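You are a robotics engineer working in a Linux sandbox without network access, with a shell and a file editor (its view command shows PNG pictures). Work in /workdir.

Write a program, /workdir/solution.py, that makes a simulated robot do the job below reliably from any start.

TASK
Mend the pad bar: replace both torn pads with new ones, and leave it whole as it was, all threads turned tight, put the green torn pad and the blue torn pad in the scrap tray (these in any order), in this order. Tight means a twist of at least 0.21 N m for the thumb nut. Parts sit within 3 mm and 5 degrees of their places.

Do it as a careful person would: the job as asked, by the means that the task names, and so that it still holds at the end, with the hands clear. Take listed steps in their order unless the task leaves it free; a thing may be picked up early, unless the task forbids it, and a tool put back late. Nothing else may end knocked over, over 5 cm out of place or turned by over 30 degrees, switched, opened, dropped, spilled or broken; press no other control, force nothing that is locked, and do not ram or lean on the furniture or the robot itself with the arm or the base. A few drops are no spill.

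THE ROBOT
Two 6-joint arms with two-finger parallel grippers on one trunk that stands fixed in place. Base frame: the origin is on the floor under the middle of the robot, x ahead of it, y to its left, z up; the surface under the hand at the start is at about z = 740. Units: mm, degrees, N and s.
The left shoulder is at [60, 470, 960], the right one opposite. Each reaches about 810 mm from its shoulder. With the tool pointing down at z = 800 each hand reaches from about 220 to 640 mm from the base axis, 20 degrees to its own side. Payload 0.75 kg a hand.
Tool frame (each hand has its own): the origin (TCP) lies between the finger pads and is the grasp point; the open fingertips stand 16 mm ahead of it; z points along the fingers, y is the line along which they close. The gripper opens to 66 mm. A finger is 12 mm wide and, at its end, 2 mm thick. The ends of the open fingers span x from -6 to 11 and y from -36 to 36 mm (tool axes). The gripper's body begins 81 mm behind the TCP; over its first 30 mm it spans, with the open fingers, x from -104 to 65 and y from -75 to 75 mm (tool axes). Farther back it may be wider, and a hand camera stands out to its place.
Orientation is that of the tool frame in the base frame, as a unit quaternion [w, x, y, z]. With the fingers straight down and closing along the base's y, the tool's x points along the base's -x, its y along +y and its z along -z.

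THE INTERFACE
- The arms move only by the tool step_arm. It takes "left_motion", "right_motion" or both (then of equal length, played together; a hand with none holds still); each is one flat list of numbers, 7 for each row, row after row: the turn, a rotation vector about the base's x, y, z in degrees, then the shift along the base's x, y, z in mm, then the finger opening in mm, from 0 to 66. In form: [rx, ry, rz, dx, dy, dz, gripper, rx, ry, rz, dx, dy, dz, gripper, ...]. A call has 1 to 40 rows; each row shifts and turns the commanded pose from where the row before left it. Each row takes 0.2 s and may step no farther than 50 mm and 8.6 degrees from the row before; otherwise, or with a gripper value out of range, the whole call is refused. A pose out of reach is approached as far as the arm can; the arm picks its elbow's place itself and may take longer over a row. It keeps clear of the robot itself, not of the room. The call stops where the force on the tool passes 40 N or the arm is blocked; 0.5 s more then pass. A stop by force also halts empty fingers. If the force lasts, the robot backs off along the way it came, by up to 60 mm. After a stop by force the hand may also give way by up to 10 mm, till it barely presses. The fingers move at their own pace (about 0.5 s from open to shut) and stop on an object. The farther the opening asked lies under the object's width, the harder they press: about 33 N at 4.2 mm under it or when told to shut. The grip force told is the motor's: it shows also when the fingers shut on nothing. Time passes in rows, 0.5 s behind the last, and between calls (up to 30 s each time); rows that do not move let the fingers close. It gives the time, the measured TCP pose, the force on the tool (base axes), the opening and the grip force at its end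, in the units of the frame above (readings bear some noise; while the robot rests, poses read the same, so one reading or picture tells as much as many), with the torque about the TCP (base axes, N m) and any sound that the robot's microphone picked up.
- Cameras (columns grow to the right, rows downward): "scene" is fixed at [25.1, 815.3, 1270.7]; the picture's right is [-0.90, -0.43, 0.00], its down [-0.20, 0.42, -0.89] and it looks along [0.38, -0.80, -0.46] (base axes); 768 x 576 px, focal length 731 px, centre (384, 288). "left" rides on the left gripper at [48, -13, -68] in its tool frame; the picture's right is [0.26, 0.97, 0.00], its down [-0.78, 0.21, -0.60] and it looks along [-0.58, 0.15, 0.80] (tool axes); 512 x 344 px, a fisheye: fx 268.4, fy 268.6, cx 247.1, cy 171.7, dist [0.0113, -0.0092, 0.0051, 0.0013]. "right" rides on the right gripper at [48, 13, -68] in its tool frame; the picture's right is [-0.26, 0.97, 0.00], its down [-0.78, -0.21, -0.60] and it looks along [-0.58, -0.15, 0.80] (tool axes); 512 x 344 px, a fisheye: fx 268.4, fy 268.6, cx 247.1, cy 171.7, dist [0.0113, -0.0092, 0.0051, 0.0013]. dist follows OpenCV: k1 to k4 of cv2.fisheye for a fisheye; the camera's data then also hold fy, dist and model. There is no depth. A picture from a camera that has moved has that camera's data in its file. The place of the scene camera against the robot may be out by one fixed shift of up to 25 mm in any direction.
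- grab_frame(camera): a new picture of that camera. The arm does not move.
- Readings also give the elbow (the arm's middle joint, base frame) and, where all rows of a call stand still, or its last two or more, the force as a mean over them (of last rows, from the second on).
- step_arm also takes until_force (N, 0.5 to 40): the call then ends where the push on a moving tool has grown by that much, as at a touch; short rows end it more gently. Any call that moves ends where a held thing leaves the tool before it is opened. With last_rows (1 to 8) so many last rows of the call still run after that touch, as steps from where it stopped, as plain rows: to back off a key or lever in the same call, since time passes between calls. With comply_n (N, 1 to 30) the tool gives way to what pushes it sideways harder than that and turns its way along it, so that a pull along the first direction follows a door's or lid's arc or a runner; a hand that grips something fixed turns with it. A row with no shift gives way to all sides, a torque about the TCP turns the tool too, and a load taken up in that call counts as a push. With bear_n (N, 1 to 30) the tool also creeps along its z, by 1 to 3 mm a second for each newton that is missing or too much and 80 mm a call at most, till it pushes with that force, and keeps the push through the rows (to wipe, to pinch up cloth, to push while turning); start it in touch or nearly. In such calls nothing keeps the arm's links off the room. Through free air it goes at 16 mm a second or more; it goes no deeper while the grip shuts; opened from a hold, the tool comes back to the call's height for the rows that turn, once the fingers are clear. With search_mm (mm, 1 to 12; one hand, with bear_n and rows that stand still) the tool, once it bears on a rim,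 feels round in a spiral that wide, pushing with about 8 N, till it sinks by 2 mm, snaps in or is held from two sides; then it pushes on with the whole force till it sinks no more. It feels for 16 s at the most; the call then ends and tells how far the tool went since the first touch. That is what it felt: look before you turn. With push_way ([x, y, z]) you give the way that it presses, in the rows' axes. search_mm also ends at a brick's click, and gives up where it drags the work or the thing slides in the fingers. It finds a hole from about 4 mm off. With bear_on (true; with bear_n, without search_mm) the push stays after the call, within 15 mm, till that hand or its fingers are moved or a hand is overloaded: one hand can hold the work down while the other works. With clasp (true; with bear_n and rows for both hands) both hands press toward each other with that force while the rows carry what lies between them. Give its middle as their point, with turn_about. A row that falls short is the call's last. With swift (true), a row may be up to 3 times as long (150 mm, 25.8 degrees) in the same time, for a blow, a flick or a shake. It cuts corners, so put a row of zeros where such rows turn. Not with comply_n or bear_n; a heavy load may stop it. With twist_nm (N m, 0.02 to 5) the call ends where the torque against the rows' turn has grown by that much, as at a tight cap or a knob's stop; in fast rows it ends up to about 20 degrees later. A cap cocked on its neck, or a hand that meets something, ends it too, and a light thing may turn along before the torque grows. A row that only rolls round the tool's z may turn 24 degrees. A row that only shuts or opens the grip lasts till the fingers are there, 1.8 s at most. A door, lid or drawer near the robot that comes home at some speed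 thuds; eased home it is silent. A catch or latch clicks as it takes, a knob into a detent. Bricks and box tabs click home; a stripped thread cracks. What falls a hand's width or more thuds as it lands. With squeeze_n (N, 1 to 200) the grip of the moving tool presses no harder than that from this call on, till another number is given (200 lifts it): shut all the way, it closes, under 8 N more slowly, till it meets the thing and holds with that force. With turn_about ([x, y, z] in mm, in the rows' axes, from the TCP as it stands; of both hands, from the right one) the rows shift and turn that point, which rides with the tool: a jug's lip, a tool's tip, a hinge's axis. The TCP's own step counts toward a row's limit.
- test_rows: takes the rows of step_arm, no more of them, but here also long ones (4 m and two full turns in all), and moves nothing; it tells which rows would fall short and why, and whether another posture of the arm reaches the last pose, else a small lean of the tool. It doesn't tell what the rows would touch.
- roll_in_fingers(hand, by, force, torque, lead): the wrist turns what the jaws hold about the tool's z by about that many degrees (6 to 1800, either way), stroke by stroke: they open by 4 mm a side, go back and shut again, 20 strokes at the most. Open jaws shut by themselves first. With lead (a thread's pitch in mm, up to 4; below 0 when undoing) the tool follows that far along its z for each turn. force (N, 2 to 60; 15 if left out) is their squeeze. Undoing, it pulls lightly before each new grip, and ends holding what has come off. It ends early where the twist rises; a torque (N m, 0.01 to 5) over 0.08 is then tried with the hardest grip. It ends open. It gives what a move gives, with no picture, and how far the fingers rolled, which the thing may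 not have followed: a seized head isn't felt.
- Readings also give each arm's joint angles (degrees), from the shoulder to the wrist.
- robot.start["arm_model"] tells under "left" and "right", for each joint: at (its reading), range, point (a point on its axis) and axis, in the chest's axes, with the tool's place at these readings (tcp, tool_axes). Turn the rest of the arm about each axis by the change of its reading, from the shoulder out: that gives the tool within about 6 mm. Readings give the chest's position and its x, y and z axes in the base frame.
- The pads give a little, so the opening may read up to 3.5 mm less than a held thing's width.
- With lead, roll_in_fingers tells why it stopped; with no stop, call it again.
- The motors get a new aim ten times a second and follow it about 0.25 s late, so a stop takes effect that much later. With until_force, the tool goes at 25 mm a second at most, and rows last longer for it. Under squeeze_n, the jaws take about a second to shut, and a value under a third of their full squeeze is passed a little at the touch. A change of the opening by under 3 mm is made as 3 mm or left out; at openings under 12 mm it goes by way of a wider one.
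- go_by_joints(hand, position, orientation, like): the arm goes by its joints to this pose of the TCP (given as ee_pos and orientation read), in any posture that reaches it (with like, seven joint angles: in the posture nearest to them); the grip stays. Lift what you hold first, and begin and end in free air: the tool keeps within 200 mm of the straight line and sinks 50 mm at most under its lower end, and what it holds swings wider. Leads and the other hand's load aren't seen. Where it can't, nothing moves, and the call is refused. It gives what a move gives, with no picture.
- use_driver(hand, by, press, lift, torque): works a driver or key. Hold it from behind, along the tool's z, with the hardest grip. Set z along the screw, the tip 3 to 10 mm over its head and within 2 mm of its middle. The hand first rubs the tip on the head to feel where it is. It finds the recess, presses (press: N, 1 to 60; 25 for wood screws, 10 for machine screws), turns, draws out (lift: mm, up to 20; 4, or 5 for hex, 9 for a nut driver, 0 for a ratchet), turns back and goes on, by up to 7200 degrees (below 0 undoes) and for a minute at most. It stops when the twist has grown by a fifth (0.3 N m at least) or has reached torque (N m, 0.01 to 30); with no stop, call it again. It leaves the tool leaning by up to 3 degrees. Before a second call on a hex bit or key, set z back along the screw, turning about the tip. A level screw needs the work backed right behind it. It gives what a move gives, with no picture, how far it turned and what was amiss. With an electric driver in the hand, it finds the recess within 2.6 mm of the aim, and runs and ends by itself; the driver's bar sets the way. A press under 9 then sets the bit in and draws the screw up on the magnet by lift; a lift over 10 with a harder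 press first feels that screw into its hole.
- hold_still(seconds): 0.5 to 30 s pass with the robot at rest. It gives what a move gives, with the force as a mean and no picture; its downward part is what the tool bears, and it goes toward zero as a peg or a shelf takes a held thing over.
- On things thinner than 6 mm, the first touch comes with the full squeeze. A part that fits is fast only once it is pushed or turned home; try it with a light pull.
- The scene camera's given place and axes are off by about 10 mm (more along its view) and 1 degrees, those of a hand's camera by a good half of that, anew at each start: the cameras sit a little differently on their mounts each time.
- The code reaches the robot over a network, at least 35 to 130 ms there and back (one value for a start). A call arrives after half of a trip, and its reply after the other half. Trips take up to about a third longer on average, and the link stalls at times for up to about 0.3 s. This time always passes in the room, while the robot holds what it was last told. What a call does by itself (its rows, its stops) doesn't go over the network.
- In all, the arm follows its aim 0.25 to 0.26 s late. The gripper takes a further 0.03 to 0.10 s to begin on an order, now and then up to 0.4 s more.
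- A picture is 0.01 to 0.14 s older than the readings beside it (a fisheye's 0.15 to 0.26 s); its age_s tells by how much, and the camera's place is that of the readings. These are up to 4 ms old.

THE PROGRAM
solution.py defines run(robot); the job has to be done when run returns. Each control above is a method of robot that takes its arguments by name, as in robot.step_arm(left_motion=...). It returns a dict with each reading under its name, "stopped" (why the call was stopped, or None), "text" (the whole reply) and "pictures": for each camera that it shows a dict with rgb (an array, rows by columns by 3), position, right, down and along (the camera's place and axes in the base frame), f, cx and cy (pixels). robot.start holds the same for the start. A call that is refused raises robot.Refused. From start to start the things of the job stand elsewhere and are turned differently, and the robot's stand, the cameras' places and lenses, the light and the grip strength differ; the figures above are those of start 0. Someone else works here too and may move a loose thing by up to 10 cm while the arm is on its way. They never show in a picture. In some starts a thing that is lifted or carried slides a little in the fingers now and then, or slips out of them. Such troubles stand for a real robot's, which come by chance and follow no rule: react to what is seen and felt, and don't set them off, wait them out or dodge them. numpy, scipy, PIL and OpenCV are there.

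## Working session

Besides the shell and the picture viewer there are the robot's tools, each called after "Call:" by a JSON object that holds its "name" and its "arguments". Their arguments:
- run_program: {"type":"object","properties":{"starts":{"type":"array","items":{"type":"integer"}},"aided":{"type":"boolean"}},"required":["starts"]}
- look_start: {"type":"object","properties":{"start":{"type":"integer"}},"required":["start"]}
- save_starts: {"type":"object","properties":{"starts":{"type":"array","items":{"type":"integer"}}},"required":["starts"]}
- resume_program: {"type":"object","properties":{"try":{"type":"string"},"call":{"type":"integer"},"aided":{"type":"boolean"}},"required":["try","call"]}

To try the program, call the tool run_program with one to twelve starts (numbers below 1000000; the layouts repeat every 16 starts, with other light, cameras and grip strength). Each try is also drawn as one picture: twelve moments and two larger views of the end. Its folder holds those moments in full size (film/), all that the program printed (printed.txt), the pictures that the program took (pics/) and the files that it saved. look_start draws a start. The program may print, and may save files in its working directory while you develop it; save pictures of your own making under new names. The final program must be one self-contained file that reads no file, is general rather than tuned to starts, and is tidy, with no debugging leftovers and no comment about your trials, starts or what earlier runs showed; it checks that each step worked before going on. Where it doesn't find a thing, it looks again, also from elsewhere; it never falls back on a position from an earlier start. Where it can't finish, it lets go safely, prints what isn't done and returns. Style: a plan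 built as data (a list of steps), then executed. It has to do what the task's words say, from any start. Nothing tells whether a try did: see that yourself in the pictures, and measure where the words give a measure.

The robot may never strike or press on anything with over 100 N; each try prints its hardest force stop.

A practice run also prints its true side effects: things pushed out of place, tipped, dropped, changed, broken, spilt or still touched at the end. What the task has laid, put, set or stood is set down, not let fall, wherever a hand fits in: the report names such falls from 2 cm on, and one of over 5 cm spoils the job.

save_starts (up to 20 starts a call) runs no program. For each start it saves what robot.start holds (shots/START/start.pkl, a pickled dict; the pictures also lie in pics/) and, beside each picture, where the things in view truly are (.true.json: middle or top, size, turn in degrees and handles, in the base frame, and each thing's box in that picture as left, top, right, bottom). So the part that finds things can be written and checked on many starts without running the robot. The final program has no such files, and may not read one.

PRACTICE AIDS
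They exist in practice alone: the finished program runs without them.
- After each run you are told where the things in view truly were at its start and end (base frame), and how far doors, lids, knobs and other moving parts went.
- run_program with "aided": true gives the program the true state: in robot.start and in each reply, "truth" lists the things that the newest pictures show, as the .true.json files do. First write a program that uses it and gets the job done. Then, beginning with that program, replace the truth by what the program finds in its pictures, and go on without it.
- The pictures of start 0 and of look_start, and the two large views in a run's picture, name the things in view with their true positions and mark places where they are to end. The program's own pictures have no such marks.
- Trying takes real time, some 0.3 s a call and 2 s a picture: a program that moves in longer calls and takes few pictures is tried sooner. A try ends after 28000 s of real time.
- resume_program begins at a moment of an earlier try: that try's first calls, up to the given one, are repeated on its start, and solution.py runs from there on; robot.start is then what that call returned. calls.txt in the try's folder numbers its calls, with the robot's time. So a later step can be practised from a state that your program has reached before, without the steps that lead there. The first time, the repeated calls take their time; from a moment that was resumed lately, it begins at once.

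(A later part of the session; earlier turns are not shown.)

```bash
cd /workdir; cat dev/p2_arm.py
```

```text
# ---------------------------------------------------------------- the arms

JOINTS = [0, 1, 3, 4, 5, 6]
# How many degrees each joint trails its command. A joint's lever is the mm by which a degree of it lifts the hand.
STICK = np.array([.27, .16, .5, .2, .14, .25])  # by friction
RUB = np.array([0, .07, 0, 0, 0, 0])            # by friction, for each mm of lever
SAG = np.array([0, .16, .07, 0, .04, 0])        # by the arm's weight, for each mm of lever
UNSURE = np.array([1, 1.5, 2.5, 1, 2, 1])       # at most, by what is learnt on the way
GIVE = .04                                      # by each newton of load, for each mm of lever

REACH = (225.0, 601.0)  # of the wrist from the shoulder
HAND = 199.7            # from the wrist to the TCP
STAND = (186.0, 858.0)  # how far forward and up the robot's stand keeps the hands away
OPEN = 66.0
# Three straight edges of the finger on the +y side, measured from its inner face.
FINGER_EDGES = np.array([[(-1.04, -.08, 16), (8.77, -.08, 16)], [(-23.2, 6.11, -45), (-1.04, -.08, 16)],
                         [(8.77, 1.92, 16), (16.98, 19.88, -25)]])
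FINGER_HULLS = [
    [(9.2, -.3, 16.5), (-1.6, -.3, 16.5), (9.2, 2.5, 16.5), (-1.6, 2.5, 16.5), (-34, 8, -75), (18.5, 23, -30),
     (12, 8, -75), (-20, 40, -75)],
    grid((0, 25), (13, 45), (-75, -31))]
FINGERS = {side: [Solid(np.array(h) * (1, side, 1)) for h in FINGER_HULLS] for side in (1, -1)}
FINGER_POINTS = np.vstack([np.linspace(a, b, 12) for a, b in (
    ((8.8, 0, 16), (14, 6, -45)), ((-1, 0, 16), (-23, 6, -45)), ((4, 2, 16), (0, 28, -45)),
    ((8.8, 2, 16), (21, 28, -45)), ((-1, 2, 16), (-23, 28, -45)))] + [grid((10, 23), (30, 45), [-33])])
BODY_POINTS = np.vstack([grid((-35, -5, 25), np.linspace(-72, 72, 7), [-81]), grid((38, 50, 62), (-25, 0, 25), [-60]),
                         grid(np.linspace(-104, 65, 9), np.linspace(-75, 75, 7), [-110]),
                         grid((-135, 70), (-75, 0, 75), (-120, -150))])


def hand_points(T, opening):
    fingers = [(FINGER_POINTS + Y * opening / 2) * (1, side, 1) for side in (1, -1)]
    return apply(T, np.vstack(fingers + [BODY_POINTS]))


class Shot(View):
    """A picture from a hand's camera, whose pose follows what is learnt about the arm afterwards."""

    def __init__(self, arm):
        super().__init__(arm.robot.grab_frame(camera=arm.side)["pictures"][arm.side])
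        self.arm, self.q, self.width = arm, arm.q, arm.width
        self.update()

    def update(self):
        self.hand = self.arm.true_pose(self.q)
        self.T = self.hand @ self.arm.mount
        return self

    def fingers(self):
        return [b for side in (1, -1) for b in placed(FINGERS[side], self.hand @ shift(y=side * self.width / 2))]

    def held(self):
        return self.arm.load.bodies(self.hand @ self.arm.hold) if self.arm.load else []


class Arm:
    """One arm: its kinematics, what the camera has taught about its errors, and moves that allow for friction.

    Poses passed in and out are true poses of the fingers, not those that the motors read.
    """

    def __init__(self, robot, side):
        self.robot, self.side = robot, side
        start = robot.start
        model, chest = start["arm_model"][side], np.round(start["chest position"])
        self.q0 = np.array(model["at"])[JOINTS]
        self.limits = np.array(model["range"])[JOINTS]
        self.points = np.array(model["point"])[JOINTS] + chest
        self.axes = np.array(model["axis"])[JOINTS]
        self.axes /= norm(self.axes, axis=1, keepdims=True)
        self.home = pose(Rotation.from_matrix(np.array(model["tool_axes"]).T).as_matrix(), model["tcp"] + chest)
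        self.outward = np.sign(self.points[1, 1])
        # Errors: six joint zeros, the fingers' frame on the wrist (6), droop with reach (2), the stand (3).
        self.errors = np.zeros(17)
        self.doubt = np.diag(np.array([3, 1.5, 1.8, 3, 3, 2.5, .8, .6, 1.2, .3, .3, .5, .15, .2, 20, 20, 2]) ** 2)
        self.read(start)
        self.q_seen = self.q
        self.mount = inv(self.forward(self.q)) @ View(start["pictures"][side]).T
        self.command = pose(DOWN, self.forward(self.q)[:3, 3] + (1, 0, 8))
        self.lag = np.zeros(6)  # the part of each joint's trail that is learnt on the way
        self.opening = OPEN
        self.rested = True
        self.load = None                # the thing in the fingers
        self.hold = self.caught = None  # its pose in them: as last seen, and as it was gripped or has slid to

    # ---- kinematics

    def forward(self, q, jacobian=False):
        T, axes, points = np.eye(4), [], []
        for axis, point, turn in zip(self.axes, self.points, q - self.q0):
            axes.append(T[:3, :3] @ axis)
            points.append(apply(T, point))
            R = rot(axis * turn)
            T = T @ pose(R, point - R @ point)
        T = T @ self.home
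        if not jacobian:
            return T
        return T, np.vstack([np.radians(np.cross(axes, T[:3, 3] - points)).T, np.transpose(axes)])

    def true_pose(self, q, errors=None):
        e = self.errors if errors is None else errors
        reach = norm(self.forward(q)[:2, 3] - self.points[1, :2]) / 100 - 4.5
        q = q + e[:6] + np.r_[0, e[12:14] * reach, 0, 0, 0]
        return shift(*e[14:]) @ self.forward(q) @ pose(rot(e[9:12]), e[6:9])

    def solve(self, T, q, model=None):
        """Joint readings near q that put the fingers at T, or None."""
        scale = np.array([1, 1, 1, 3, 3, 3])
        for _ in range(30):
            miss = gap((model or self.true_pose)(q), T) * scale
            if abs(miss).max() < .01:
                return q
            J = self.forward(q + (0 if model else self.errors[:6]), True)[1] * scale[:, None]
            step = np.linalg.solve(J.T @ J + 1e-3 * np.eye(6), J.T @ miss)
            q = q + step * min(1, 20 / abs(step).max())
        return None

    @property
    def shoulder(self):
        return self.points[1] + self.errors[14:]

    def span(self, T):
        """From the shoulder to the wrist."""
        return T[:3, 3] - HAND * T[:3, 2] - self.shoulder

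    def reaches(self, T):
        span = self.span(T)
        return norm(span[:2]) > REACH[0] and norm(span) < REACH[1]

    def posture(self, T):
        """Joint readings for T that keep away from the limits, or None."""
        if not self.reaches(T):
            return None
        swing = -self.outward * heading(self.span(T))
        q = self.solve(T, np.array([swing, 25, 75, 0, 75, swing + self.outward * (heading(T[:3, 1]) - 90)]))
        if q is None:
            return None
        q[5] = wrap(q[5])
        free = (q > self.limits[:, 0] + 4).all() and (q < self.limits[:, 1] - 4).all()
        points = hand_points(self.forward(q), OPEN)
        barred = ((points[:, 0] < STAND[0]) & (points[:, 2] < STAND[1])).any()
        return q if free and q[4] > 18 and not barred else None

    def within_reach(self, T):
        """T, moved level toward the shoulder or away from it as far as needed."""
        span = self.span(T)
        far = norm(span[:2])
        fit = np.clip(far, REACH[0] + 1, np.sqrt((REACH[1] - 1) ** 2 - span[2] ** 2))
        return shift(*span[:2] * (fit / far - 1)) @ T

    @property
    def T(self):
        return self.true_pose(self.q)

    @property
    def p(self):
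        return self.T[:3, 3]

    def extent(self, T):
        """Points on the hand and its load, with the hand at T."""
        points = hand_points(T, self.width)
        return np.vstack([points, apply(T @ self.hold, self.load.kind.cloud)]) if self.load else points

    def read(self, reply):
        q = np.array(reply[self.side + "_joint angles"])[JOINTS]
        T, J = self.forward(q, True)
        J, miss = J[:3] / .04, (reply[self.side + "_ee_pos"] - T[:3, 3]) / .04
        self.q = q + np.linalg.solve(J.T @ J + np.eye(6) / .03 ** 2, J.T @ miss)
        self.width = reply[self.side + "_width"]
        self.force = np.array(reply[self.side + "_force"])
        self.torque = np.dot(reply[self.side + "_moment"], -T[:3, 2])

    # ---- camera and calibration

    def look(self):
        if not self.rested:
            self.rest()
        view = Shot(self)
        view.mask(view.fingers() + view.held())
        return view

    def calibrate_camera(self):
        """Finds how the camera sits against the fingers, from their edges at several openings."""
        shots = []
        for opening in (20, 42, OPEN):
            self.grip(opening)
            view = self.look()
            view.T = self.mount
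            shots.append((view, self.width))
        t = np.linspace(.12, .9, 12)[:, None]

        def edges(D):
            for (view, width), side in product(shots, (1, -1)):
                for a, b in (FINGER_EDGES + Y * width / 2) * (1, side, 1):
                    points = apply(D, a + (b - a) * t)
                    along = side * (view.pixel(points + 1e-3 * (b - a)) - view.pixel(points))
                    n = along[:, ::-1] * (1, -1) / norm(along, axis=1, keepdims=True)
                    yield view, points, n, np.full(len(t), COLOUR["black"]), np.full(len(t), COLOUR["table"])

        fit = Fit(edges, self.mount[:3, 3], [6, 6, 6, .5, .5, .5], (40, 30, 20, 10, 5, 3, 3))
        self.note("camera", fit.share, fit.x)
        if fit.share > .7:
            self.mount = inv(fit.D) @ self.mount
        return fit.share > .7

    def realign(self, D):
        """Takes it that all that was reckoned so far truly lies moved by the level motion D."""
        self.errors[14:16] += (apply(D, self.shoulder) - self.shoulder)[:2]
        self.errors[0] -= self.outward * heading(D[:3, 0])

    def localise(self, view, landmarks, others, spans):
        """Refines the arm's errors from a picture of landmarks; gives how far that moved the hand, or None."""
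        travel = min(abs(view.q - self.q_seen).max(), 60) / 60
        self.doubt = self.doubt + np.diag(np.r_[[.04, .04, .06, .08, .08, .08], [.15] * 3, [0] * 8] ** 2) * travel
        self.q_seen, T = view.q, view.update().hand
        H = np.column_stack([gap(T, self.true_pose(view.q, self.errors + e)) * 100 for e in np.eye(17) * .01])
        spread = H @ self.doubt @ H.T
        loose = 2 * spread + np.diag(np.array([1.5, 1.5, 1.5, .6, .6, .6]) ** 2)
        fit = fit_bodies([view], landmarks, others, T[:3, 3], loose, spans)
        if fit.found < 40 or fit.share < .45:
            return None
        noise = inv(fit.info * .3 + inv(loose) * .01) + np.diag(np.array([.15, .15, .2, .08, .08, .08]) ** 2)
        seen = -np.linalg.solve(fit.info + inv(loose) * .01, (fit.info + inv(loose)) @ fit.x)
        gain = self.doubt @ H.T @ inv(spread + noise)
        self.errors = self.errors + gain @ seen
        self.doubt = self.doubt - gain @ H @ self.doubt
        return norm(gap(T, view.update().hand)[:3])

    # ---- motion

    def aim(self, q, way=0, press=0.0):
        """The command that takes the joints to q, each moving its way, and presses down there with so many newtons."""
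        lever = self.forward(q, True)[1][2]
        borne = (self.load.kind.weight if self.load else 0) - press
        return self.forward(q + self.lag + lever * (SAG + GIVE * borne) + way * (STICK + RUB * abs(lever)))

    def send(self, commands, opening=None):
        """Plays commanded poses, a row or more each."""
        self.opening, self.rested = self.opening if opening is None else opening, False
        rows, last = [], self.command
        for T in commands:
            step = gap(last, T)
            spin = norm(np.cross(step[3:], last[:3, 2])) + norm(step[:3]) < 1e-3
            n = int(max(norm(step[:3]) / 45, norm(step[3:]) / (23.9 if spin else 8.4))) + 1
            rows += [[*step[3:] / n, *step[:3] / n, self.opening]] * n
            last = T
        for i in range(0, len(rows), 40):
            reply = self.robot.step_arm(**{self.side + "_motion": np.ravel(rows[i:i + 40]).tolist()})
            self.read(reply)
            if reply["stopped"]:
                self.command = self.forward(self.q)
                raise Trouble(f"the {self.side} arm stopped: {reply['stopped'].split(': ', 1)[-1].split(';')[0]}")
        self.command = last

    def rest(self):
        """Sets the command where no joint is urged either way, so that the arm neither creeps nor presses."""
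        self.send([self.aim(self.q)])
        self.rested = True

    def settle(self):
        """Rests in free air by an absolute command: rows are relative, and their sum strays from what is reckoned."""
        self.lag = self.lag * .6
        T = self.aim(self.q)
        try:
            self.read(self.robot.go_by_joints(
                hand=self.side, position=T[:3, 3].tolist(), like=np.insert(self.q, 2, 0).tolist(),
                orientation=np.roll(Rotation.from_matrix(T[:3, :3]).as_quat(), 1).tolist()))
        except self.robot.Refused as refusal:
            self.note("REFUSED", refusal)
            return
        self.command, self.rested = T, True

    def grip(self, opening):
        self.send([self.aim(self.q)] + [self.aim(self.q)] * 2, opening)

    def follow(self, postures, free=True, press=0.0):
        """Goes through the postures, one to a row. In free air it learns from where it comes to rest."""
        commands, last, way, run = [], self.q.copy(), np.zeros(6), np.zeros(6)
        for q in postures:
            step = (q - last) * (abs(q - last) > .06)
            run = run * (step * way >= 0) + abs(step)
            way, last = np.where(step == 0, way, np.sign(step)), last + step
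            commands.append(self.aim(q, way, press))
        self.send(commands)
        if free:
            self.lag = np.clip(self.lag + .35 * np.clip(q - self.q, -1, 1) * (run > .3), -UNSURE, UNSURE)

    def postures(self, poses):
        path = [self.q]
        for T in poses:
            q = self.solve(T, path[-1])
            if q is None or (q < self.limits[:, 0]).any() or (q > self.limits[:, 1]).any():
                raise Trouble(f"the {self.side} arm cannot reach {T[:3, 3].round()}")
            path.append(q)
        return path[1:]

    def line(self, T, pace):
        start = self.T
        step = gap(start, T)
        n = int(max(norm(step[:3]) / pace, norm(step[3:]) / 7.5)) + 1
        return self.postures([twist(step * k / n, start[:3, 3]) @ start for k in range(1, n + 1)])

    def move(self, T, pace=15.0, **options):
        """Goes straight to T, pace mm to a row."""
        self.follow(self.line(T, pace), **options)

    def approach(self, T, within=1.0, tries=3, pace=8.0):
        """Comes down on T with a run-up for every joint, which is the only way they stop where they should."""
        for _ in range(tries):
            miss = gap(self.T, T)
            if norm(miss[:3] * (1, 1, .5)) < within and norm(miss[3:]) < .7 * within:
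                return
            path = self.line(shift(z=6) @ T, pace)
            goal = self.solve(T, path[-1])
            run = goal - path[-1]
            run = np.where(run < -.01, -1, 1) * np.maximum(abs(run), .4)
            self.follow(path[:-1] + [goal - run * k for k in (1, 1, .75, .5, .25, 0)])

    def roll(self, by):
        """Turns the last joint alone; above 0 is anticlockwise from above."""
        n = int(abs(by) / 23) + 1
        self.send([self.command @ yawed(-by * k / n) for k in range(1, n + 1)])
```

```bash
cd /workdir; cat dev/p3_model.py
```

```text
# ---------------------------------------------------------------- the things (origins under their middles)

TABLE_Z = 740.0
BASE_TOP, PLATE_SEAT, SPACER_SEAT, NUT_SEAT, STUD_TOP = 20.0, 32.0, 40.0, 64.0, 76.0
THREAD, TURNS = 7.5, 2350.0  # how far a nut rises, and by how many degrees it turns, from tight to free
STUD_Y = {"left": 142.0, "right": -142.0}
SLOT_Y = {"green": 96.0, "red": 32.0, "white": -32.0, "blue": -96.0}
DOME = [(19.05, 12), (18.6, 19), (17.7, 25), (16.05, 30.9), (13.9, 36), (11.15, 40), (8.4, 43.4), (5.1, 45.35), (.1, 46)]
BOTH = (-1, 1)


@dataclass
class Kind:
    solids: list
    marks: list                   # groups of (colour, points) by which it is found
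    period: float = 360           # the turn after which it looks the same
    berth: float = 8              # the room that hands keep from it
    pinch: tuple = (3.5, 12, 0)   # x and z of the point between the fingers that takes it, and its height on it
    grips: tuple = ()             # the hand's turns against it
    opening: float = OPEN
    width: tuple = (0, 0)         # what the opening may read when it is held
    entry: float = 0              # how far above its seat in the bar it first meets a rim
    play: float = 0               # how far off it may be there and still go in
    weight: float = 0

    def __post_init__(self):
        self.points = np.vstack([solid.points for solid in self.solids])
        self.radius = norm(self.points[:, :2], axis=1).max()
        low, high = self.points.min(0), self.points.max(0)
        self.height = high[2]
        self.cloud = grid(*(np.linspace(a, b, int((b - a) / 15) + 2) for a, b in zip(low, high)))

    def grasp(self, yaw, lean):
        """The hand's pose against the thing."""
        x, z, height = self.pinch
        return shift(z=height) @ yawed(yaw) @ pose(rot(Y * lean) @ DOWN) @ shift(-x, 0, -z)

    def yaws(self, step):
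        return np.arange(0, self.period or 1, step)


def around(x, y, z):
    return np.vstack([grid((-x, x), (-.7 * y, 0, .7 * y), [z]), grid((-.7 * x, 0, .7 * x), (-y, y), [z])])


def pad(colour, torn=False):
    solids = [box((-24, 24), (-24, 24), (0, 12), "wood"), lathe(DOME, colour)]
    if torn:
        solids = [solids[0], lathe(DOME[:4], colour), lathe(DOME[3:], "any", traced=False)]
    marks = [(colour, ring(15, 16, 8)), ("black" if torn else colour, ring(4, 41, 6)),
             ("wood", grid((-20, 20), (-20, 20), [12])), ("table", around(31, 31, 6))]
    return Kind(solids, marks, 90, pinch=(3.5, 12, 7.5), grips=(0, 90, 180, 270), width=(41, 50), entry=4, play=.7, weight=.4)


BASE = Kind(
    [box((-47.1, 32), (-160.6, 160.6), (19.9, 20), "metal"),
     box((-47.1, 32), (-160.6, 160.6), (0, 19.8), "table", traced=False)]
    + [box((-44, -33.1), (y - 20, y + 20), (20.1, 20.2), colour, traced=colour != "white") for colour, y in SLOT_Y.items()]
    + [box((-11.4, 11.4), (s * 160.6, s * 181), (3.1, 3.2), "metal") for s in BOTH]
    + [box((-27.5, 27.5), (y + s * 24.7, y + s * 27.5), (20, 23), "metal", traced=False)
       for y in SLOT_Y.values() for s in BOTH]
    + [lathe([(4, 20), (4, 75), (3, 76)], at=(0, y), sides=12) for y in STUD_Y.values()],
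    [("red", np.vstack([ring(9, 80, 4, (0, y)) for y in STUD_Y.values()] + [ring(8, 50, 4, (0, SLOT_Y["red"]))])),
     ("white", ring(8, 50, 4, (0, SLOT_Y["white"]))), ("black", grid((-19, 19), (-125, -64, 0, 64, 125), [40])),
     ("table", grid((-68, 52), (-140, -70, 0, 70, 140), [20]))],
    berth=1.5)
PLATE = Kind(
    [box((-26.9, 26.9), (-158, 158), (0, 8), "black", bores=[(y, 20.7) for y in SLOT_Y.values()])],
    [("black", grid((-17, 0, 17), (-150, -128, -64, 0, 64, 128, 150), [8])),
     ("table", grid((-8, 8), SLOT_Y.values(), [4])), ("table", around(38, 168, 4))],
    180, 3, (3.5, 12, 5), (90, 270), OPEN, (50, 57), STUD_TOP - PLATE_SEAT, 1.2, .9)
SPACER = Kind(
    [lathe([(9, 23.9), (9, 24)], "chrome"), lathe([(5, 24.1), (5, 24.2)], "any"), lathe([(9, 0), (9, 23.8)], "table", traced=False)],
    [("chrome", ring(7, 24, 10)), ("table", ring(13, 24, 10))],
    0, 4, (3.5, 12, 10), tuple(range(0, 360, 30)), 36, (13, 20), STUD_TOP - SPACER_SEAT, 2, .3)
NUT = Kind(
    [lathe([(13.7, 8.6), (13.7, 19)], "red"), lathe([(4.15, 19.6), (4.15, 19.7)], "black"), lathe([(7, 0), (7, 8.6)])]
    + [lathe([(4.93, 8.6), (4.93, 19)], "red", 10.9 * rot(Z * a)[:2, 0], 12) for a in range(30, 390, 60)],
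    [("red", ring(9, 17, 8)), ("red", apply(yawed(30), ring(14.3, 19, 6))), ("table", ring(23, 14, 10))],
    60, 4, (.7, 5.8, 13.8), tuple(range(30, 390, 60)), 44, (24, 33), STUD_TOP - NUT_SEAT - THREAD, 1.3, .1)
TRAY = Kind(
    [box((-82, 82), (-57, 57), (0, 1), "yellow", traced=False)]
    + [box((s * 82, s * 85), (-50, 50), (0, 30), "yellow") for s in BOTH]
    + [box((-75, 75), (s * 57, s * 60), (0, 30), "yellow") for s in BOTH]
    + [Solid([(s * x, t * y, z) for x, y in ((75, 60), (72, 57), (82, 47), (85, 50), (82, 57)) for z in (0, 30)],
             "yellow", False) for s in BOTH for t in BOTH],
    [("yellow", around(78, 53, 30)), ("table", around(96, 71, 26))],
    180, 4)
TRAY_FLOOR = 4.0
LEAFLET = Kind(
    [Solid([(x, y, z) for x, z in ((-96, 0), (57, 265), (96, 0)) for y in (-210, 210)], "white")],
    [("white", np.vstack([grid([-96 + z * 153 / 265], np.linspace(-200, 200, 11), [z]) for z in (8, 70, 140)])),
     ("table", grid([-106], np.linspace(-200, 200, 9), [0])), ("table", grid((-90, -70), (-222, 222), [0]))],
    berth=15)


class Thing:
    def __init__(self, name, kind, seat=None):
        self.name, self.kind, self.seat = name, kind, seat
        self.T = None        # its pose, once known
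        self.seated = False  # it sits at its seat in the bar
        self.lost = False    # it has fallen or been pushed, and T is only where it was last
        self.firm = False    # its pose is sure, so it serves as a landmark
        self.undone = 0.0    # the degrees by which a nut on its stud is short of tight

    def bodies(self, T=None):
        return placed(self.kind.solids, self.T if T is None else T)


def all_things():
    things = [Thing("bar", BASE, shift()), Thing("plate", PLATE, shift(z=PLATE_SEAT)),
              Thing("tray", TRAY), Thing("leaflet", LEAFLET)]
    for side, y in STUD_Y.items():
        things += [Thing(f"{side} spacer", SPACER, shift(0, y, SPACER_SEAT)), Thing(f"{side} nut", NUT, shift(0, y, NUT_SEAT))]
    for colour, y in SLOT_Y.items():
        seat = shift(0, y, BASE_TOP)
        if colour in ("green", "blue"):
            things += [Thing(f"torn {colour} pad", pad(colour, True), seat), Thing(f"new {colour} pad", pad(colour), seat)]
        else:
            things.append(Thing(f"{colour} pad", pad(colour), seat))
    return {thing.name: thing for thing in things}
```

```bash
cd /workdir; cat dev/p4_bench.py
```

```text
# ---------------------------------------------------------------- what is where, and what can be reached

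AREA = np.array([(150, -550), (850, 700)])  # the part of the table that is searched
CELL = 5
LEANS = (0, -8, 8, -14, 14, -20, 20, -26, 26, -32)


def effort(arm, hands, rise):
    """How unwelcome these poses are to an arm, which is least exact stretched out, folded up or twisted."""
    spans = hands[..., :3, 3] - HAND * hands[..., :3, 2] - arm.shoulder
    far, near = np.maximum(norm(spans, axis=-1), norm(spans + Z * rise, axis=-1)), norm(spans[..., :2], axis=-1)
    twisted = wrap(heading(hands[..., :3, 1]) - 90 - heading(spans))
    cost = (np.maximum(far - 500, 0) / 55) ** 2 + (np.maximum(320 - near, 0) / 55) ** 2 + (twisted / 130) ** 2
    elbow = np.arccos(np.minimum(norm(spans, axis=-1) / 610, 1)) - np.arctan2(spans[..., 2], near)
    forearm = spans * (1, 1, 0) * (np.cos(elbow) / near)[..., None] - Z * np.sin(elbow)[..., None]
    wrist = np.degrees(np.arccos(np.clip((forearm * hands[..., :3, 2]).sum(-1), -1, 1)))
    cost += (np.maximum(45 - wrist, 0) / 8) ** 2 + (np.maximum(STAND[0] + 90 - hands[..., 0, 3], 0) / 25) ** 2
    return np.where((far < REACH[1] - 1) & (near > REACH[0] + 1) & (abs(twisted) < 166), cost, np.inf)


def cheapest(costs, count=None):
    """The indices of the finite costs, the lowest first."""
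    order = np.argsort(costs, axis=None)[:count]
    return zip(*np.unravel_index(order[np.isfinite(costs.flat[order])], costs.shape))


def lookup(chart, points):
    cells = np.rint((points - AREA[0]) / CELL).astype(int).clip(0, np.subtract(chart.shape, 1))
    return chart[cells[..., 0], cells[..., 1]]


class Bench:
    """The things on the table: finding them in pictures, and choosing grasps and places for them."""

    def __init__(self, arms):
        self.arms = arms
        self.things = all_things()
        self.bar = self.things["bar"]
        self.floor = None  # the cells of the table on which nothing unknown stands

    def standing(self, *left_out):
        left_out += tuple(arm.load for arm in self.arms)
        return [thing for thing in self.things.values() if thing.T is not None and not thing.lost and thing not in left_out]

    def bodies(self, *left_out):
        return [body for thing in self.standing(*left_out) for body in thing.bodies()]

    def seat(self, thing):
        return shift(z=min(thing.undone / TURNS, 1) * THREAD) @ self.bar.T @ thing.seat

    def room(self, points, *left_out):
        """How far the points keep from the table and from the berths of the things."""
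        return min([points[:, 2].min() - TABLE_Z]
                   + [clearance(points, thing.bodies()) - thing.kind.berth for thing in self.standing(*left_out)])

    # ---- finding

    def landmarks(self, view):
        """The bodies whose places are sure, and all others."""
        firm = [thing for thing in self.standing() if thing.firm]
        return [body for thing in firm for body in thing.bodies()], self.bodies(*firm) + view.held()

    def localise(self, view, spans=(10, 5, 3)):
        """Corrects the arm that took the picture by the parts of the bar that it shows."""
        return view.arm.localise(view, *self.landmarks(view), spans) is not None

    def flex(self, view):
        """The motion from where a hand is read to where the bar shows it. In contact, an arm bends beyond its motors."""
        fit = fit_bodies([view], *self.landmarks(view), view.hand[:3, 3], [3, 3, 3, 1, 1, 1], (20, 10, 5, 3, 3))
        self.note("flex", self.bar, 0, fit)
        if fit.found < 30 or fit.share < .4:
            raise Trouble("the bar is not to be seen")
        return inv(fit.D)

    def align(self, views):
        """Finds the bar in an arm's first pictures and ties that arm to it."""
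        sightings = [(*search([view], BASE.marks, *AREA, TABLE_Z, range(-45, 46, 3), 4), view) for view in views]
        sightings = sorted((s for s in sightings if s[1] > .45), key=lambda s: -s[1])
        if not sightings:
            return False
        T, _, best = sightings[0]
        if self.bar.T is None:
            for thing in self.things.values():
                if thing.seat is not None and not thing.name.startswith("new"):
                    thing.T, thing.seated, thing.firm = T @ thing.seat, True, True
        best.arm.realign(self.bar.T @ inv(T))
        if not self.localise(best, (15, 15, 10, 5, 3, 3)):
            return False
        for _, _, view in sightings[1:]:
            self.localise(view, (20, 15, 10, 5, 3, 3))
        return True

    def find(self, thing, views, within=None):
        """Finds a thing that stands on the table, anywhere or within so far of where it was."""
        kind = thing.kind
        low, high = AREA if within is None else (thing.T[:2, 3] - within, thing.T[:2, 3] + within)
        step = np.clip(kind.radius / 12, 1.5, 6)

        taken = self.footprints([other for other in self.standing(thing) if kind.radius < other.kind.radius * 1.1])

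        def vacant(cells):
            return 1 - lookup(taken, cells)

        yaws = kind.yaws(np.degrees(step / kind.radius))
        T, score = search([view.update() for view in views], kind.marks, low, high, TABLE_Z, yaws, step, vacant)
        prior = [2 * step, 2 * step, 2, .5, .5, 3 * np.degrees(step / kind.radius)]
        fit = fit_bodies(views, thing.bodies(T), self.bodies(thing) + views[0].held(), T[:3, 3], prior, (8, 5, 3, 3))
        self.note("find", thing, score, fit)
        if score < .45 or fit.found < 15 or fit.share < (.1 if kind is LEAFLET else .3):
            return False
        T = fit.D @ T
        yaw, was = heading(T[:3, 0]), 0 if thing.T is None else heading(thing.T[:3, 0])
        T = shift(*T[:2, 3], TABLE_Z) @ yawed(was + wrap(yaw - was, kind.period) if kind.period else was)
        if kind is TRAY and thing.T is not None:
            for other in self.standing(thing):
                if other.T[2, 3] > TABLE_Z and self.in_tray(other.T):
                    other.T = T @ inv(thing.T) @ other.T
        thing.T = T
        thing.seated = thing.firm = thing.lost = False
        return True

    def refit(self, thing, view, T, spread, axes=np.eye(3)):
        """The pose near T at which a picture shows the thing, or None. The spread is given along these axes."""
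        axes = np.kron(np.eye(2), axes)
        prior = axes @ np.diag(np.square(spread)) @ axes.T
        starts = [T @ yawed(yaw) for yaw in ((0, 15, -15, 30) if thing.kind is NUT else [0])]
        pivot = apply(T, Z * thing.kind.pinch[2])
        spans = (20, 12, 6, 3, 3) if view.arm.load else (10, 5, 3, 3)
        others = self.bodies(thing) + ([] if view.arm.load is thing else view.held())
        fit, T = max(((fit_bodies([view], thing.bodies(start), others, pivot, prior, spans), start)
                      for start in starts), key=lambda pair: pair[0].share)
        self.note("refit", thing, 0, fit)
        return fit.D @ T if fit.found >= 12 and fit.share > .45 else None

    def note(self, *what):
        pass

    def footprints(self, things, T=None):
        covered = np.zeros(plane(*AREA, CELL).shape[:2], np.uint8)
        for thing in things:
            cells = (apply(thing.T if T is None else T, thing.kind.points)[:, :2] - AREA[0]) / CELL
            cv2.fillConvexPoly(covered, cv2.convexHull(np.rint(cells[:, ::-1]).astype(np.int32)), 1)
        return covered

    def map_floor(self, views):
        like, shown = layer([view.update() for view in views], plane(*AREA, CELL), TABLE_Z, "table")
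        seen = ((like * shown).max(0) > .5).astype(np.uint8)
        known = cv2.dilate(self.footprints(self.standing()), np.ones((9, 9)))
        self.floor = cv2.morphologyEx(seen | known, cv2.MORPH_CLOSE, np.ones((3, 3)))
        self.floor[[0, -1]] = self.floor[:, [0, -1]] = 0

    def vacant(self, view, thing, T):
        """Whether a picture shows bare table round a place for the thing. What is not bare is taken off the map."""
        cells = plane(*AREA, CELL)
        near = cv2.dilate(self.footprints([thing], T), np.ones((7, 7))) > 0
        u = view.pixel(np.c_[cells[near], np.full(near.sum(), TABLE_Z)])
        covered = view.shows(u) & (cast(view, self.bodies(), u)[0] < 0) & (view.suits(u, COLOUR["table"]) < .1)
        self.note("vacant", thing, float(covered.sum()), None)
        if covered.sum() > 12:
            self.floor[near] &= ~covered
        return covered.sum() <= 12

    # ---- choosing

    def rise(self, thing, T):
        """How far a thing has to be lifted straight up from T to be free."""
        return 10 + (thing.kind.entry if T[2, 3] > TABLE_Z + 10 else 0)

    def opening(self, thing, T):
        """How far the fingers open round a thing at T: in the tray, no farther than needed."""
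        return thing.kind.width[1] + 5 if abs(T[2, 3] - TABLE_Z - TRAY_FLOOR) < 1 else thing.kind.opening

    def allows(self, arm, thing, T, G):
        """Whether the hand fits round the thing at T in the grasp G, and can come and go."""
        hands = [shift(z=z) @ T @ G for z in (0, self.rise(thing, T))]
        points = np.vstack([hand_points(hand, self.opening(thing, T)) for hand in hands])
        return self.room(points, thing) > 0 and all(arm.posture(hand) is not None for hand in hands)

    def ways(self, thing, poses, start=None):
        """(cost, arm, grasp, pose) for each grasp that suits the thing at one of the poses and at start, cheapest first."""
        grasps, leans = zip(*((thing.kind.grasp(yaw, lean), lean) for yaw, lean in product(thing.kind.grips, LEANS)))
        grasps = np.array(grasps)[:, None]
        costs = np.abs(leans)[:, None] / 7
        for ends in [poses] if start is None else [poses, [start]]:
            costs = costs + [effort(arm, np.array(ends) @ grasps, self.rise(thing, ends[0])) for arm in self.arms]
        wanted = {}
        for a, g, i in cheapest(costs):
            arm, G = self.arms[a], grasps[g, 0]
            if (a, g) not in wanted:
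                wanted[a, g] = start is None or self.allows(arm, thing, start, G)
            if wanted[a, g] and self.allows(arm, thing, poses[i], G):
                wanted[a, g] = False
                yield costs[a, g, i], arm, G, poses[i]

    def spot(self, arm, thing, G, onward=()):
        """The cost and pose of a free place for the thing in the grasp G, where one of the onward ways can take it up."""
        space = cv2.distanceTransform(self.floor & ~self.footprints(self.standing(thing)), cv2.DIST_L2, 5) * CELL
        cells, turns = plane(*AREA, 3 * CELL).reshape(-1, 2), np.arange(-180, 180, 15)
        spots = np.array([[yawed(heading(thing.T[:3, 0]) + turn)] * len(cells) for turn in turns])
        spots[..., :2, 3], spots[..., 2, 3] = cells, TABLE_Z
        sole = thing.kind.cloud[thing.kind.cloud[:, 2] == 0]
        under = np.array([cells[:, None] + sole @ T[:2, :3].T for T in spots[:, 0]])
        margin = lookup(space, under).min(2)
        costs = np.where(margin < 15, np.inf, (np.maximum(50 - margin, 0) / 15) ** 2) + effort(arm, spots @ G, 10)
        costs += (norm(cells - thing.T[:2, 3], axis=1) + abs(turns[:, None]) * (1 + thing.kind.radius / 60)) / 150
        if onward:
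            costs = costs + [cost + effort(taker, spots @ grasp, 10) for cost, taker, grasp, _ in onward]
        else:
            # Where both hands reach is kept free for passing things over.
            other = self.arms[1 - self.arms.index(arm)]
            costs = costs[None] + np.clip(REACH[1] + 90 - norm(under - other.shoulder[:2], axis=3).min(2), 0, 120) / 25
        for way, turn, cell in cheapest(costs, 60):
            hands = [(arm, G)] + [onward[way][1:3]] if onward else [(arm, G)]
            if all(self.allows(hand, thing, spots[turn, cell], grasp) for hand, grasp in hands):
                return costs[way, turn, cell], spots[turn, cell]
        return np.inf, None

    def route(self, thing, goals):
        """The arm, grasp and end of the thing's next move toward one of the goals; with none, to any free place."""
        for _, *way in self.ways(thing, goals, thing.T) if goals else ():
            return way
        onward = list(islice(self.ways(thing, goals), 12)) if goals else []
        best = (np.inf,)
        if onward or not goals:
            for count, (cost, arm, G, _) in enumerate(self.ways(thing, [thing.T])):
                if cost + 1 + count > best[0]:
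                    break
                more, spot = self.spot(arm, thing, G, onward)
                if cost + more < best[0]:
                    best = cost + more, arm, G, spot
        if best[0] == np.inf:
            raise Trouble(f"no hand can move the {thing.name}")
        return best[1:]

    def seats(self, thing):
        """The thing's seat, at each turn at which it fits there. The plate keeps its way round."""
        step = {PLATE.period: 360, 0: 30}.get(thing.kind.period, thing.kind.period if thing.kind is not NUT else 30)
        return [self.seat(thing) @ yawed(yaw) for yaw in range(0, 360, step)]

    def tray_places(self, thing):
        """Free poses on the tray's floor; in an empty tray, only those that leave most room for another pad."""
        tray = self.things["tray"]
        inside = [other for other in self.standing(thing, tray) if self.in_tray(other.T)]
        bodies = [body for other in inside + [tray] for body in other.bodies()]
        places = [tray.T @ shift(x, y, TRAY_FLOOR) @ yawed(yaw) for x, y, yaw in
                  product(range(-44, 45, 11) if inside else (-44, 44), range(-22, 23, 11), range(0, 90, 15))]
        sides = thing.kind.cloud[thing.kind.cloud[:, 2] > 5]
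        return [T @ yawed(yaw) for T in places if clearance(apply(T, sides), bodies) > 7 for yaw in range(0, 360, 90)]

    def in_tray(self, T):
        return (abs((inv(self.things["tray"].T) @ T)[:2, 3]) < (66, 41)).all()

    def sweep(self, nut):
        """How to turn a nut on its stud: the arm, its lean, and the lowest yaw and the width of a stroke."""
        seat, best = self.bar.T @ nut.seat, (np.inf,)
        for lean, arm in product([lean for lean in LEANS if lean <= 0], self.arms):
            middle = heading(seat[:3, 3] - arm.shoulder)
            at = shift(*seat[:3, 3])
            for arc in (300, 240, 180, 120, 60) if lean == 0 else (120, 60):
                grasps = [NUT.grasp(middle + turn, lean) for turn in np.linspace(-arc / 2 - 5, arc / 2 + 5, arc // 20 + 1)]
                cost = effort(arm, at @ grasps, 15).max() - (arc / 260) ** 2 + abs(lean) / 5 + 60 / arc
                if cost < best[0] and all(self.allows(arm, nut, at, G) for G in grasps):
                    best = cost, arm, lean, middle - arc / 2, arc
        if best[0] == np.inf:
            raise Trouble(f"no hand can turn the {nut.name}")
        return best[1:]
```

```bash
cd /workdir; cat dev/p5_job.py
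```

```text
# ---------------------------------------------------------------- the work

REST = np.array([9, -8, 132, 0, 70, 8.0])
LOOKOUTS = np.array([(5, -14, 118, 0, 61, 0), (15, -9, 112, 0, 87, 0), (30, -1, 104, 0, 68, 0),
                     (50, -5, 108, 0, 87, 0), (68, 21, 72, 0, 96, 0), (52, 21, 73, 0, 81, 0)], float)
# N m as the wrist reads it, its own friction included: at a tight nut, and on average while the fingers slip round it.
TIGHT, SLIPPING = .55, .36


class Job:
    """The steps of the plan. Each one raises Trouble unless it has worked, and can then be tried again."""

    def __init__(self, robot):
        self.arms = [Arm(robot, side) for side in ("left", "right")]
        self.bench = Bench(self.arms)
        self.things = self.bench.things
        self.out = []  # the arms that are not at rest

    def note(self, *what):
        pass

    # ---- getting about

    def travel(self, arm, end):
        """Takes an arm through free air to a posture, over whatever stands in the way."""
        def room(postures):
            return self.bench.room(np.vstack([arm.extent(arm.true_pose(q)) for q in postures]))

        if end is not REST:
            self.retire(*(other for other in self.arms if other is not arm))
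            self.out = [arm]
        ends = [(q, arm.true_pose(q)) for q in (arm.q, end)]
        wanted = min(room([arm.q]), room([end]), 14) - 2
        for z in max(T[2, 3] for _, T in ends) + np.arange(0, 240, 15):
            stops = [arm.q, *(arm.solve(arm.within_reach(shift(z=z - T[2, 3]) @ T), q) for q, T in ends), end]
            if any(q is None for q in stops):
                break
            path = []
            for a, b, pace in zip(stops, stops[1:], (25, 35, 18)):
                step = gap(arm.forward(a), arm.forward(b))
                rows = int(max(norm(step[:3]) / pace, abs(b - a).max() / 7) + .97)
                path += list(np.linspace(a, b, rows + 1)[1:]) + [b] * (rows > 0)
            if not path or room(path) > wanted:
                arm.follow(path + [end])
                return arm.settle()
        raise Trouble(f"the {arm.side} arm has no free way")

    def retire(self, *arms):
        for arm in arms:
            if arm in self.out:
                self.travel(arm, REST)
                self.out.remove(arm)

    def hover(self, arm, hand, height):
        """Goes to a free pose about so high over the hand's pose."""
        for z in range(int(height), 260, 10):
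            T = arm.within_reach(shift(z=z) @ hand)
            q = arm.posture(T)
            if q is not None and self.bench.room(arm.extent(T)) > 4:
                return self.travel(arm, q)
        raise Trouble(f"the {arm.side} hand finds no room over {hand[:3, 3].round()}")

    def lift(self, arm, by, pace=10.0):
        arm.move(arm.within_reach(shift(z=by) @ arm.T), pace, free=False)

    # ---- looking

    def check_hold(self, arm, view):
        """Measures how the load sits in the fingers; gives whether the picture showed that."""
        thing, axes = arm.load, yawed(heading(view.hand[:3, 1]) - 90)[:3, :3]
        spread = np.array([.8, .6, 3, 1.5, 1.5 if thing.kind is SPACER else 4, 10 if thing.kind is NUT else 3])
        for wider in (1, 4):
            T = self.bench.refit(thing, view, view.hand @ arm.caught, spread * wider, axes)
            if T is not None:
                arm.hold = inv(view.hand) @ T
                self.note("hold", thing.name, gap(arm.caught, arm.hold))
                if abs(gap(arm.caught, arm.hold)).max() > 3:
                    arm.caught = arm.hold
                return True
            if thing.kind is SPACER:
                break
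        self.note("UNSEEN", thing.name)
        return False

    def look(self, arm):
        """Takes a picture in free air, and learns from it where the hand is and how its load sits in it."""
        view = arm.look()
        if arm.load:
            self.check_hold(arm, view)
        self.bench.localise(view)
        return view

    def gauge(self, arm):
        """The pose of a load that may be touching the bar."""
        view = arm.look()
        if not self.check_hold(arm, view) and arm.load.kind is not SPACER:
            raise Trouble(f"the {arm.load.name} is not in the fingers as it should be")
        return self.bench.flex(view) @ view.hand @ arm.hold

    def sweep(self, arm):
        views = []
        for posture in LOOKOUTS:
            self.travel(arm, posture)
            views.append(arm.look())
        return views

    def peer(self, arm, point, height, turn):
        """Looks at a point from above, with the hand turned so far from straight ahead."""
        self.hover(arm, shift(*point) @ yawed(heading(point - arm.shoulder) + turn) @ pose(DOWN), height)
        return self.look(arm)

    def locate(self, thing, view):
        """Finds a thing that stands on the table: in the picture, else round where it was, else anywhere."""
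        if self.bench.find(thing, [view], 25) or self.bench.find(thing, [view], 140):
            return
        for turn in (0, -60, 60):
            if self.bench.find(thing, [self.peer(view.arm, thing.T[:3, 3], 170, turn)], 160):
                return
        if not self.bench.find(thing, [view for arm in self.arms for view in self.sweep(arm)]):
            raise Trouble(f"the {thing.name} is nowhere to be seen")

    def check_seat(self, thing, view):
        """Measures a part in the bar; gives whether it sits as it should.

        A spacer mirrors the plate and hardly shows, but it cannot be at its seat other than round its stud.
        """
        kind, seat = thing.kind, self.bench.seat(thing)
        spread = [1.5, 1.5, 3, 2, 2, 10 if kind is NUT else 1.5]
        T = thing.T if kind is SPACER else self.bench.refit(thing, view, thing.T, spread)
        if T is None:
            thing.lost, thing.seated, thing.firm = True, False, False
            raise Trouble(f"the {thing.name} is not in the bar")
        off = T[:3, 3] - seat[:3, 3]
        self.note("seat", thing.name, off, tilt(T))
        thing.seated = norm(off[:2]) < 2 and off[2] < 2.2 and tilt(T) < 1 + 60 / kind.radius
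        thing.T = shift(*T[:2, 3], seat[2, 3]) @ yawed(heading(T[:3, 0])) if thing.seated else T
        return thing.seated

    def survey(self):
        """Calibrates each hand's camera, ties each arm to the bar and finds all loose things."""
        self.out = list(self.arms)
        self.retire(*self.arms)
        views = []
        for arm in self.arms:
            for posture in LOOKOUTS[[2, 1, 3, 4]]:
                self.travel(arm, posture)
                if arm.calibrate_camera():
                    break
            else:
                raise Trouble(f"the {arm.side} camera does not see its fingers")
            own = self.sweep(arm)
            if not self.bench.align(own):
                raise Trouble(f"the {arm.side} camera does not find the bar")
            views += own
            if not self.bench.find(self.things["leaflet"], views):
                raise Trouble("the leaflet is nowhere to be seen")
            for y, height, turn in ((0, 190, 0), (60, 140, 70), (-60, 140, -70)):
                views.append(self.peer(arm, apply(self.bench.bar.T, (0, y + 40 * arm.outward, 0)), height, turn))
        for name in ("tray", "new green pad", "new blue pad"):
            if not self.bench.find(self.things[name], views):
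                raise Trouble(f"the {name} is nowhere to be seen")
        self.bench.map_floor(views)

    # ---- taking and putting

    def pinch(self, arm, thing):
        hold = inv(arm.T) @ thing.T
        arm.hold = arm.caught = shift(y=-apply(hold, Z * thing.kind.pinch[2])[1]) @ hold
        arm.grip(0)
        if not thing.kind.width[0] < arm.width < thing.kind.width[1]:
            raise Trouble(f"the fingers did not close on the {thing.name}")

    def descend(self, arm, thing, hand):
        """Brings the open fingers down round the thing."""
        arm.grip(self.bench.opening(thing, thing.T))
        arm.approach(shift(z=min(thing.kind.height - thing.kind.pinch[2], 18) + 20 - thing.kind.pinch[1]) @ hand, 2)
        arm.move(hand, 4, free=False)
        arm.approach(hand, 1.5, 3, 4)
        if norm(arm.p - hand[:3, 3]) > 4:
            raise Trouble(f"the fingers do not get round the {thing.name}")

    def take(self, thing, goals):
        """Picks a thing up; gives the arm and where it is to take it, which is one of the goals or on the way to them."""
        for _ in range(5):
            arm, G, end = self.bench.route(thing, goals(thing))
            was = thing.T
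            self.hover(arm, was @ G, 50)
            view = self.look(arm)
            if was[2, 3] > TABLE_Z + 10:
                self.check_seat(thing, view)
            else:
                self.locate(thing, view)
            moved = gap(was, thing.T)
            if norm(moved[:3]) < 8 and norm(moved[3:]) < 6 and (view.q == arm.q).all():
                break
        else:
            raise Trouble(f"the {thing.name} does not stay where it is seen")
        self.descend(arm, thing, thing.T @ G)
        self.note("take", thing.name, arm.side, gap(thing.T @ G, arm.T))
        self.pinch(arm, thing)
        if not self.pull(arm, thing):
            raise Trouble(f"the {thing.name} is stuck")
        return arm, end

    def pull(self, arm, thing):
        """Lifts what the fingers have closed on straight up, till it is free; lowers it again if it sticks."""
        start, rise = arm.T, self.bench.rise(thing, thing.T)
        arm.load, thing.firm = thing, False
        for height in {PLATE.entry: (14, rise), NUT.entry: (rise,)}.get(rise - 10, ()):
            arm.move(shift(z=height) @ start, 3, free=False)
            T = self.gauge(arm)
            self.note("pull", height, gap(thing.T, T))
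            if T[2, 3] - thing.T[2, 3] < height - 9 or tilt(T) > 2 + 150 / thing.kind.radius:
                arm.move(shift(z=-2) @ start, 3, free=False)
                arm.load = None
                return False
        thing.seated = False
        if arm.p[2] < start[2, 3] + rise - 4:
            arm.move(shift(z=rise) @ start, 4, free=False)
        self.lift(arm, 15)
        self.look(arm)
        return True

    def release(self, arm, thing):
        arm.load = None
        arm.grip(self.bench.opening(thing, thing.T))
        arm.move(shift(z=15) @ arm.T, 5, free=False)
        self.lift(arm, 35)

    def set_down(self, arm, goal):
        thing = arm.load
        self.hover(arm, goal @ inv(arm.hold), 45)
        view = self.look(arm)
        if goal[2, 3] > TABLE_Z:
            tray = self.things["tray"]
            T = self.bench.refit(tray, view, tray.T, [5, 5, 1, .3, .3, 2])
            self.note("tray", T is not None and gap(tray.T, T))
            if T is None or norm(gap(tray.T, T)) > 15:
                tray.lost = True
                raise Trouble("the tray is not where it was")
            goal = shift(*(T @ inv(tray.T) @ goal)[:2, 3], goal[2, 3]) @ pose(goal[:3, :3])
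        elif not self.bench.vacant(view, thing, goal):
            raise Trouble(f"something stands where the {thing.name} was to go")
        hand = goal @ inv(arm.hold)
        arm.approach(shift(z=8) @ hand, 2.5)
        arm.move(shift(z=-2.5) @ hand, 2.5, free=False)
        self.note("down", thing.name, gap(hand, arm.T), arm.force)
        if arm.p[2] - hand[2, 3] > 12:
            raise Trouble(f"the {thing.name} does not get down to its place")
        thing.T = goal
        self.release(arm, thing)

    def park(self, arm, spot=None):
        """Sets the load down on the table, at a free place if none is given."""
        thing = arm.load
        if spot is None:
            proud = max(1 - hand_points(inv(arm.hold), arm.width)[:, 2].min(), 0)
            spot = self.bench.spot(arm, thing, shift(z=proud) @ inv(arm.hold))[1]
        if spot is None:
            raise Trouble(f"there is no place for the {thing.name}")
        self.set_down(arm, spot)
        self.locate(thing, self.look(arm))

    def bring(self, thing, goals):
        """Picks a thing up in a grasp that reaches one of the goals, passing it over the table if need be."""
        for _ in range(4):
            arm, end = self.take(thing, goals)
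            if end[2, 3] > TABLE_Z:
                return arm, end
            self.park(arm, end)
        raise Trouble(f"the {thing.name} cannot be brought any nearer")

    def insert(self, arm, goal):
        """Lowers the load into its seat, lifting it and aiming anew whenever it lands on a rim."""
        thing, entry, drift = arm.load, arm.load.kind.entry, np.zeros(3)
        self.hover(arm, goal @ inv(arm.hold), max(entry + 15, 40))
        for attempt in range(12):
            self.look(arm)
            aim = shift(*rot(Z * 137.5 * attempt) @ X * thing.kind.play * np.sqrt(attempt) / 2) @ goal
            hand = shift(*-drift) @ aim @ inv(arm.hold)
            slack = min(entry / 6 + attempt / 7, 2)
            arm.approach(shift(z=entry + 3.5) @ hand, .7, 4)
            before = gap(hand, arm.T)
            for height in (entry - 8, -4) if entry > 8 else (-4,):
                arm.move(shift(z=height) @ hand, 2 if arm.p[2] > hand[2, 3] + entry - 2 else 4, free=False)
                T = self.gauge(arm)
                self.note("insert", thing.name, before[:3], gap(hand, arm.T)[:3], gap(goal, T))
                off = (T - goal)[:3, 3]
                if off[2] > max(height + 4.5, slack) or norm(off[:2]) > 4 or tilt(T) > 1 + 130 / thing.kind.radius:
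                    break
            else:
                thing.T = shift(*goal[:3, 3]) @ yawed(heading(T[:3, 0]))
                return self.release(arm, thing)
            drift[:2] = np.clip(drift + .3 * (T - aim)[:3, 3], -1.5, 1.5)[:2]
            arm.move(shift(z=entry + 12) @ hand, 4, free=False)
        raise Trouble(f"the {thing.name} does not go in")

    # ---- nuts

    def strokes(self, nut, way):
        """Grips a nut on its stud again and again; the way is 1 to undo it and -1 to do it up.

        Each time it yields the arm, a function that turns the nut by so many degrees, and the most that it may turn.
        """
        arm, lean, low, arc = self.bench.sweep(nut)
        first, last = (low, low + arc)[::way]

        def hand(yaw):
            return shift(*self.bench.seat(nut)[:3, 3] - Z) @ NUT.grasp(yaw, lean)

        def swing(by):
            nonlocal yaw
            if lean:
                steps = np.linspace(yaw, yaw + by, int(abs(by) / 7.5) + 2)[1:]
                arm.follow(arm.postures([hand(step) for step in steps]), free=False)
            else:
                arm.roll(by)
            yaw += by

        def turn(by):
            swing(way * by)
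            nut.undone = max(nut.undone + way * by, 0)
            nut.T = shift(*self.bench.seat(nut)[:3, 3]) @ yawed(yaw - 30)

        self.hover(arm, hand(first + way * 30), 45)
        self.check_seat(nut, self.look(arm))
        yaw = first + way * (way * (heading(nut.T[:3, 0]) + 30 - first) % 60)
        nut.firm = False
        self.descend(arm, nut, hand(yaw))
        for _ in range(int(2 * TURNS / arc)):
            nut.T = shift(*self.bench.seat(nut)[:3, 3]) @ yawed(yaw - 30)
            self.pinch(arm, nut)
            yield arm, turn, abs(last - yaw)
            arm.grip(NUT.opening)
            swing(first - yaw)
            arm.approach(hand(yaw), 2, 2)
        raise Trouble(f"the {nut.name} turns and turns")

    def unscrew(self, nut):
        if nut.T[2, 3] < TABLE_Z + 10:
            return
        for arm, turn, arc in self.strokes(nut, 1):
            turn(arc)
            self.note("undo", nut.undone, arm.width, arm.p - self.bench.seat(nut)[:3, 3], arm.torque)
            if nut.undone > TURNS - 120 and self.pull(arm, nut):
                return self.park(arm)

    def screw(self, nut, short=0):
        """Does a nut up till it is tight, or till it is so many degrees short of that."""
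        torques, tight = [0.0] * 10, False
        for arm, turn, arc in self.strokes(nut, -1):
            while arc > 1 and not tight and (nut.undone > short or not short):
                step = min(6 if arm.torque > .3 else 20, arc)
                turn(step)
                arc -= step
                torques.append(arm.torque)
                tight = arm.torque >= TIGHT or np.mean(torques[-10:]) >= SLIPPING
            self.note("screw", nut.undone, arm.width, arm.p - self.bench.seat(nut)[:3, 3], np.array(torques[-12:]))
            if arc > 1 or tight:
                break
        nut.undone *= not tight
        self.release(arm, nut)
        if not self.check_seat(nut, self.look(arm)):
            nut.undone += (nut.T - self.bench.seat(nut))[2, 3] / THREAD * TURNS
            raise Trouble(f"the {nut.name} has not gone down")

    # ---- the steps

    def remove(self, thing):
        if thing.T[2, 3] > TABLE_Z + 10:
            self.park(*self.take(thing, lambda _: []))

    def fit(self, thing):
        thing.undone = TURNS if thing.kind is NUT else 0
        arm, end = self.bring(thing, self.bench.seats)
        self.insert(arm, end)
        if not self.check_seat(thing, self.look(arm)):
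            raise Trouble(f"the {thing.name} does not sit right")
        thing.firm = thing.kind not in (NUT, SPACER)

    def start(self, nut):
        """One nut alone, done up tight, would lever the plate's other end up."""
        self.screw(nut, short=TURNS / 3)

    def scrap(self, thing):
        arm, end = self.bring(thing, self.bench.tray_places)
        self.set_down(arm, end)
        T = self.bench.refit(thing, self.look(arm), thing.T, [4, 4, 3, 2, 2, 5])
        if T is None or not self.bench.in_tray(T):
            thing.lost = True
            raise Trouble(f"the {thing.name} is not in the tray")

    def recover(self):
        for arm in self.out:
            thing = arm.load
            if thing and arm.width > 8:
                self.lift(arm, max(TABLE_Z + STUD_TOP + 15 - (arm.T @ arm.hold)[2, 3], 10), 4)
                self.park(arm)
                continue
            if thing:
                thing.T, thing.lost, arm.load = arm.T @ arm.hold, True, None
            arm.grip(min(max(arm.opening, arm.width + 10), OPEN))
            self.lift(arm, 40, 5)
            arm.grip(OPEN)
        for thing in self.things.values():
            if thing.lost:
                self.hunt(thing)

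    def hunt(self, thing):
        arm, point = self.out[0], np.r_[thing.T[:2, 3], TABLE_Z]
        views = [self.peer(arm, point, height, turn) for height, turn in ((190, 0), (150, 70), (150, -70))]
        if not self.bench.find(thing, views, 160):
            self.sweep(arm)
            raise SystemError(f"the {thing.name} is not found")

    def withdraw(self):
        self.retire(*self.arms)


PLAN = [
    ("survey",),
    ("unscrew", "left nut"), ("remove", "left spacer"), ("unscrew", "right nut"), ("remove", "right spacer"),
    ("remove", "plate"),
    ("remove", "torn green pad"), ("remove", "torn blue pad"),
    ("fit", "new blue pad"), ("fit", "new green pad"),
    ("fit", "plate"), ("fit", "left spacer"), ("fit", "right spacer"),
    ("fit", "right nut"), ("start", "right nut"), ("fit", "left nut"), ("screw", "left nut"), ("screw", "right nut"),
    ("screw", "left nut"),
    ("scrap", "torn green pad"), ("scrap", "torn blue pad"),
    ("withdraw",),
]



def perform(job, step):
    action, *names = step
    for attempt in range(5):
        try:
            if attempt:
                job.recover()
            getattr(job, action)(*[job.things[name] for name in names])
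            return True
        except Trouble as trouble:
            print(f"{' '.join(step)}: {trouble}")
            job.note("TROUBLE", trouble)
    return False
```

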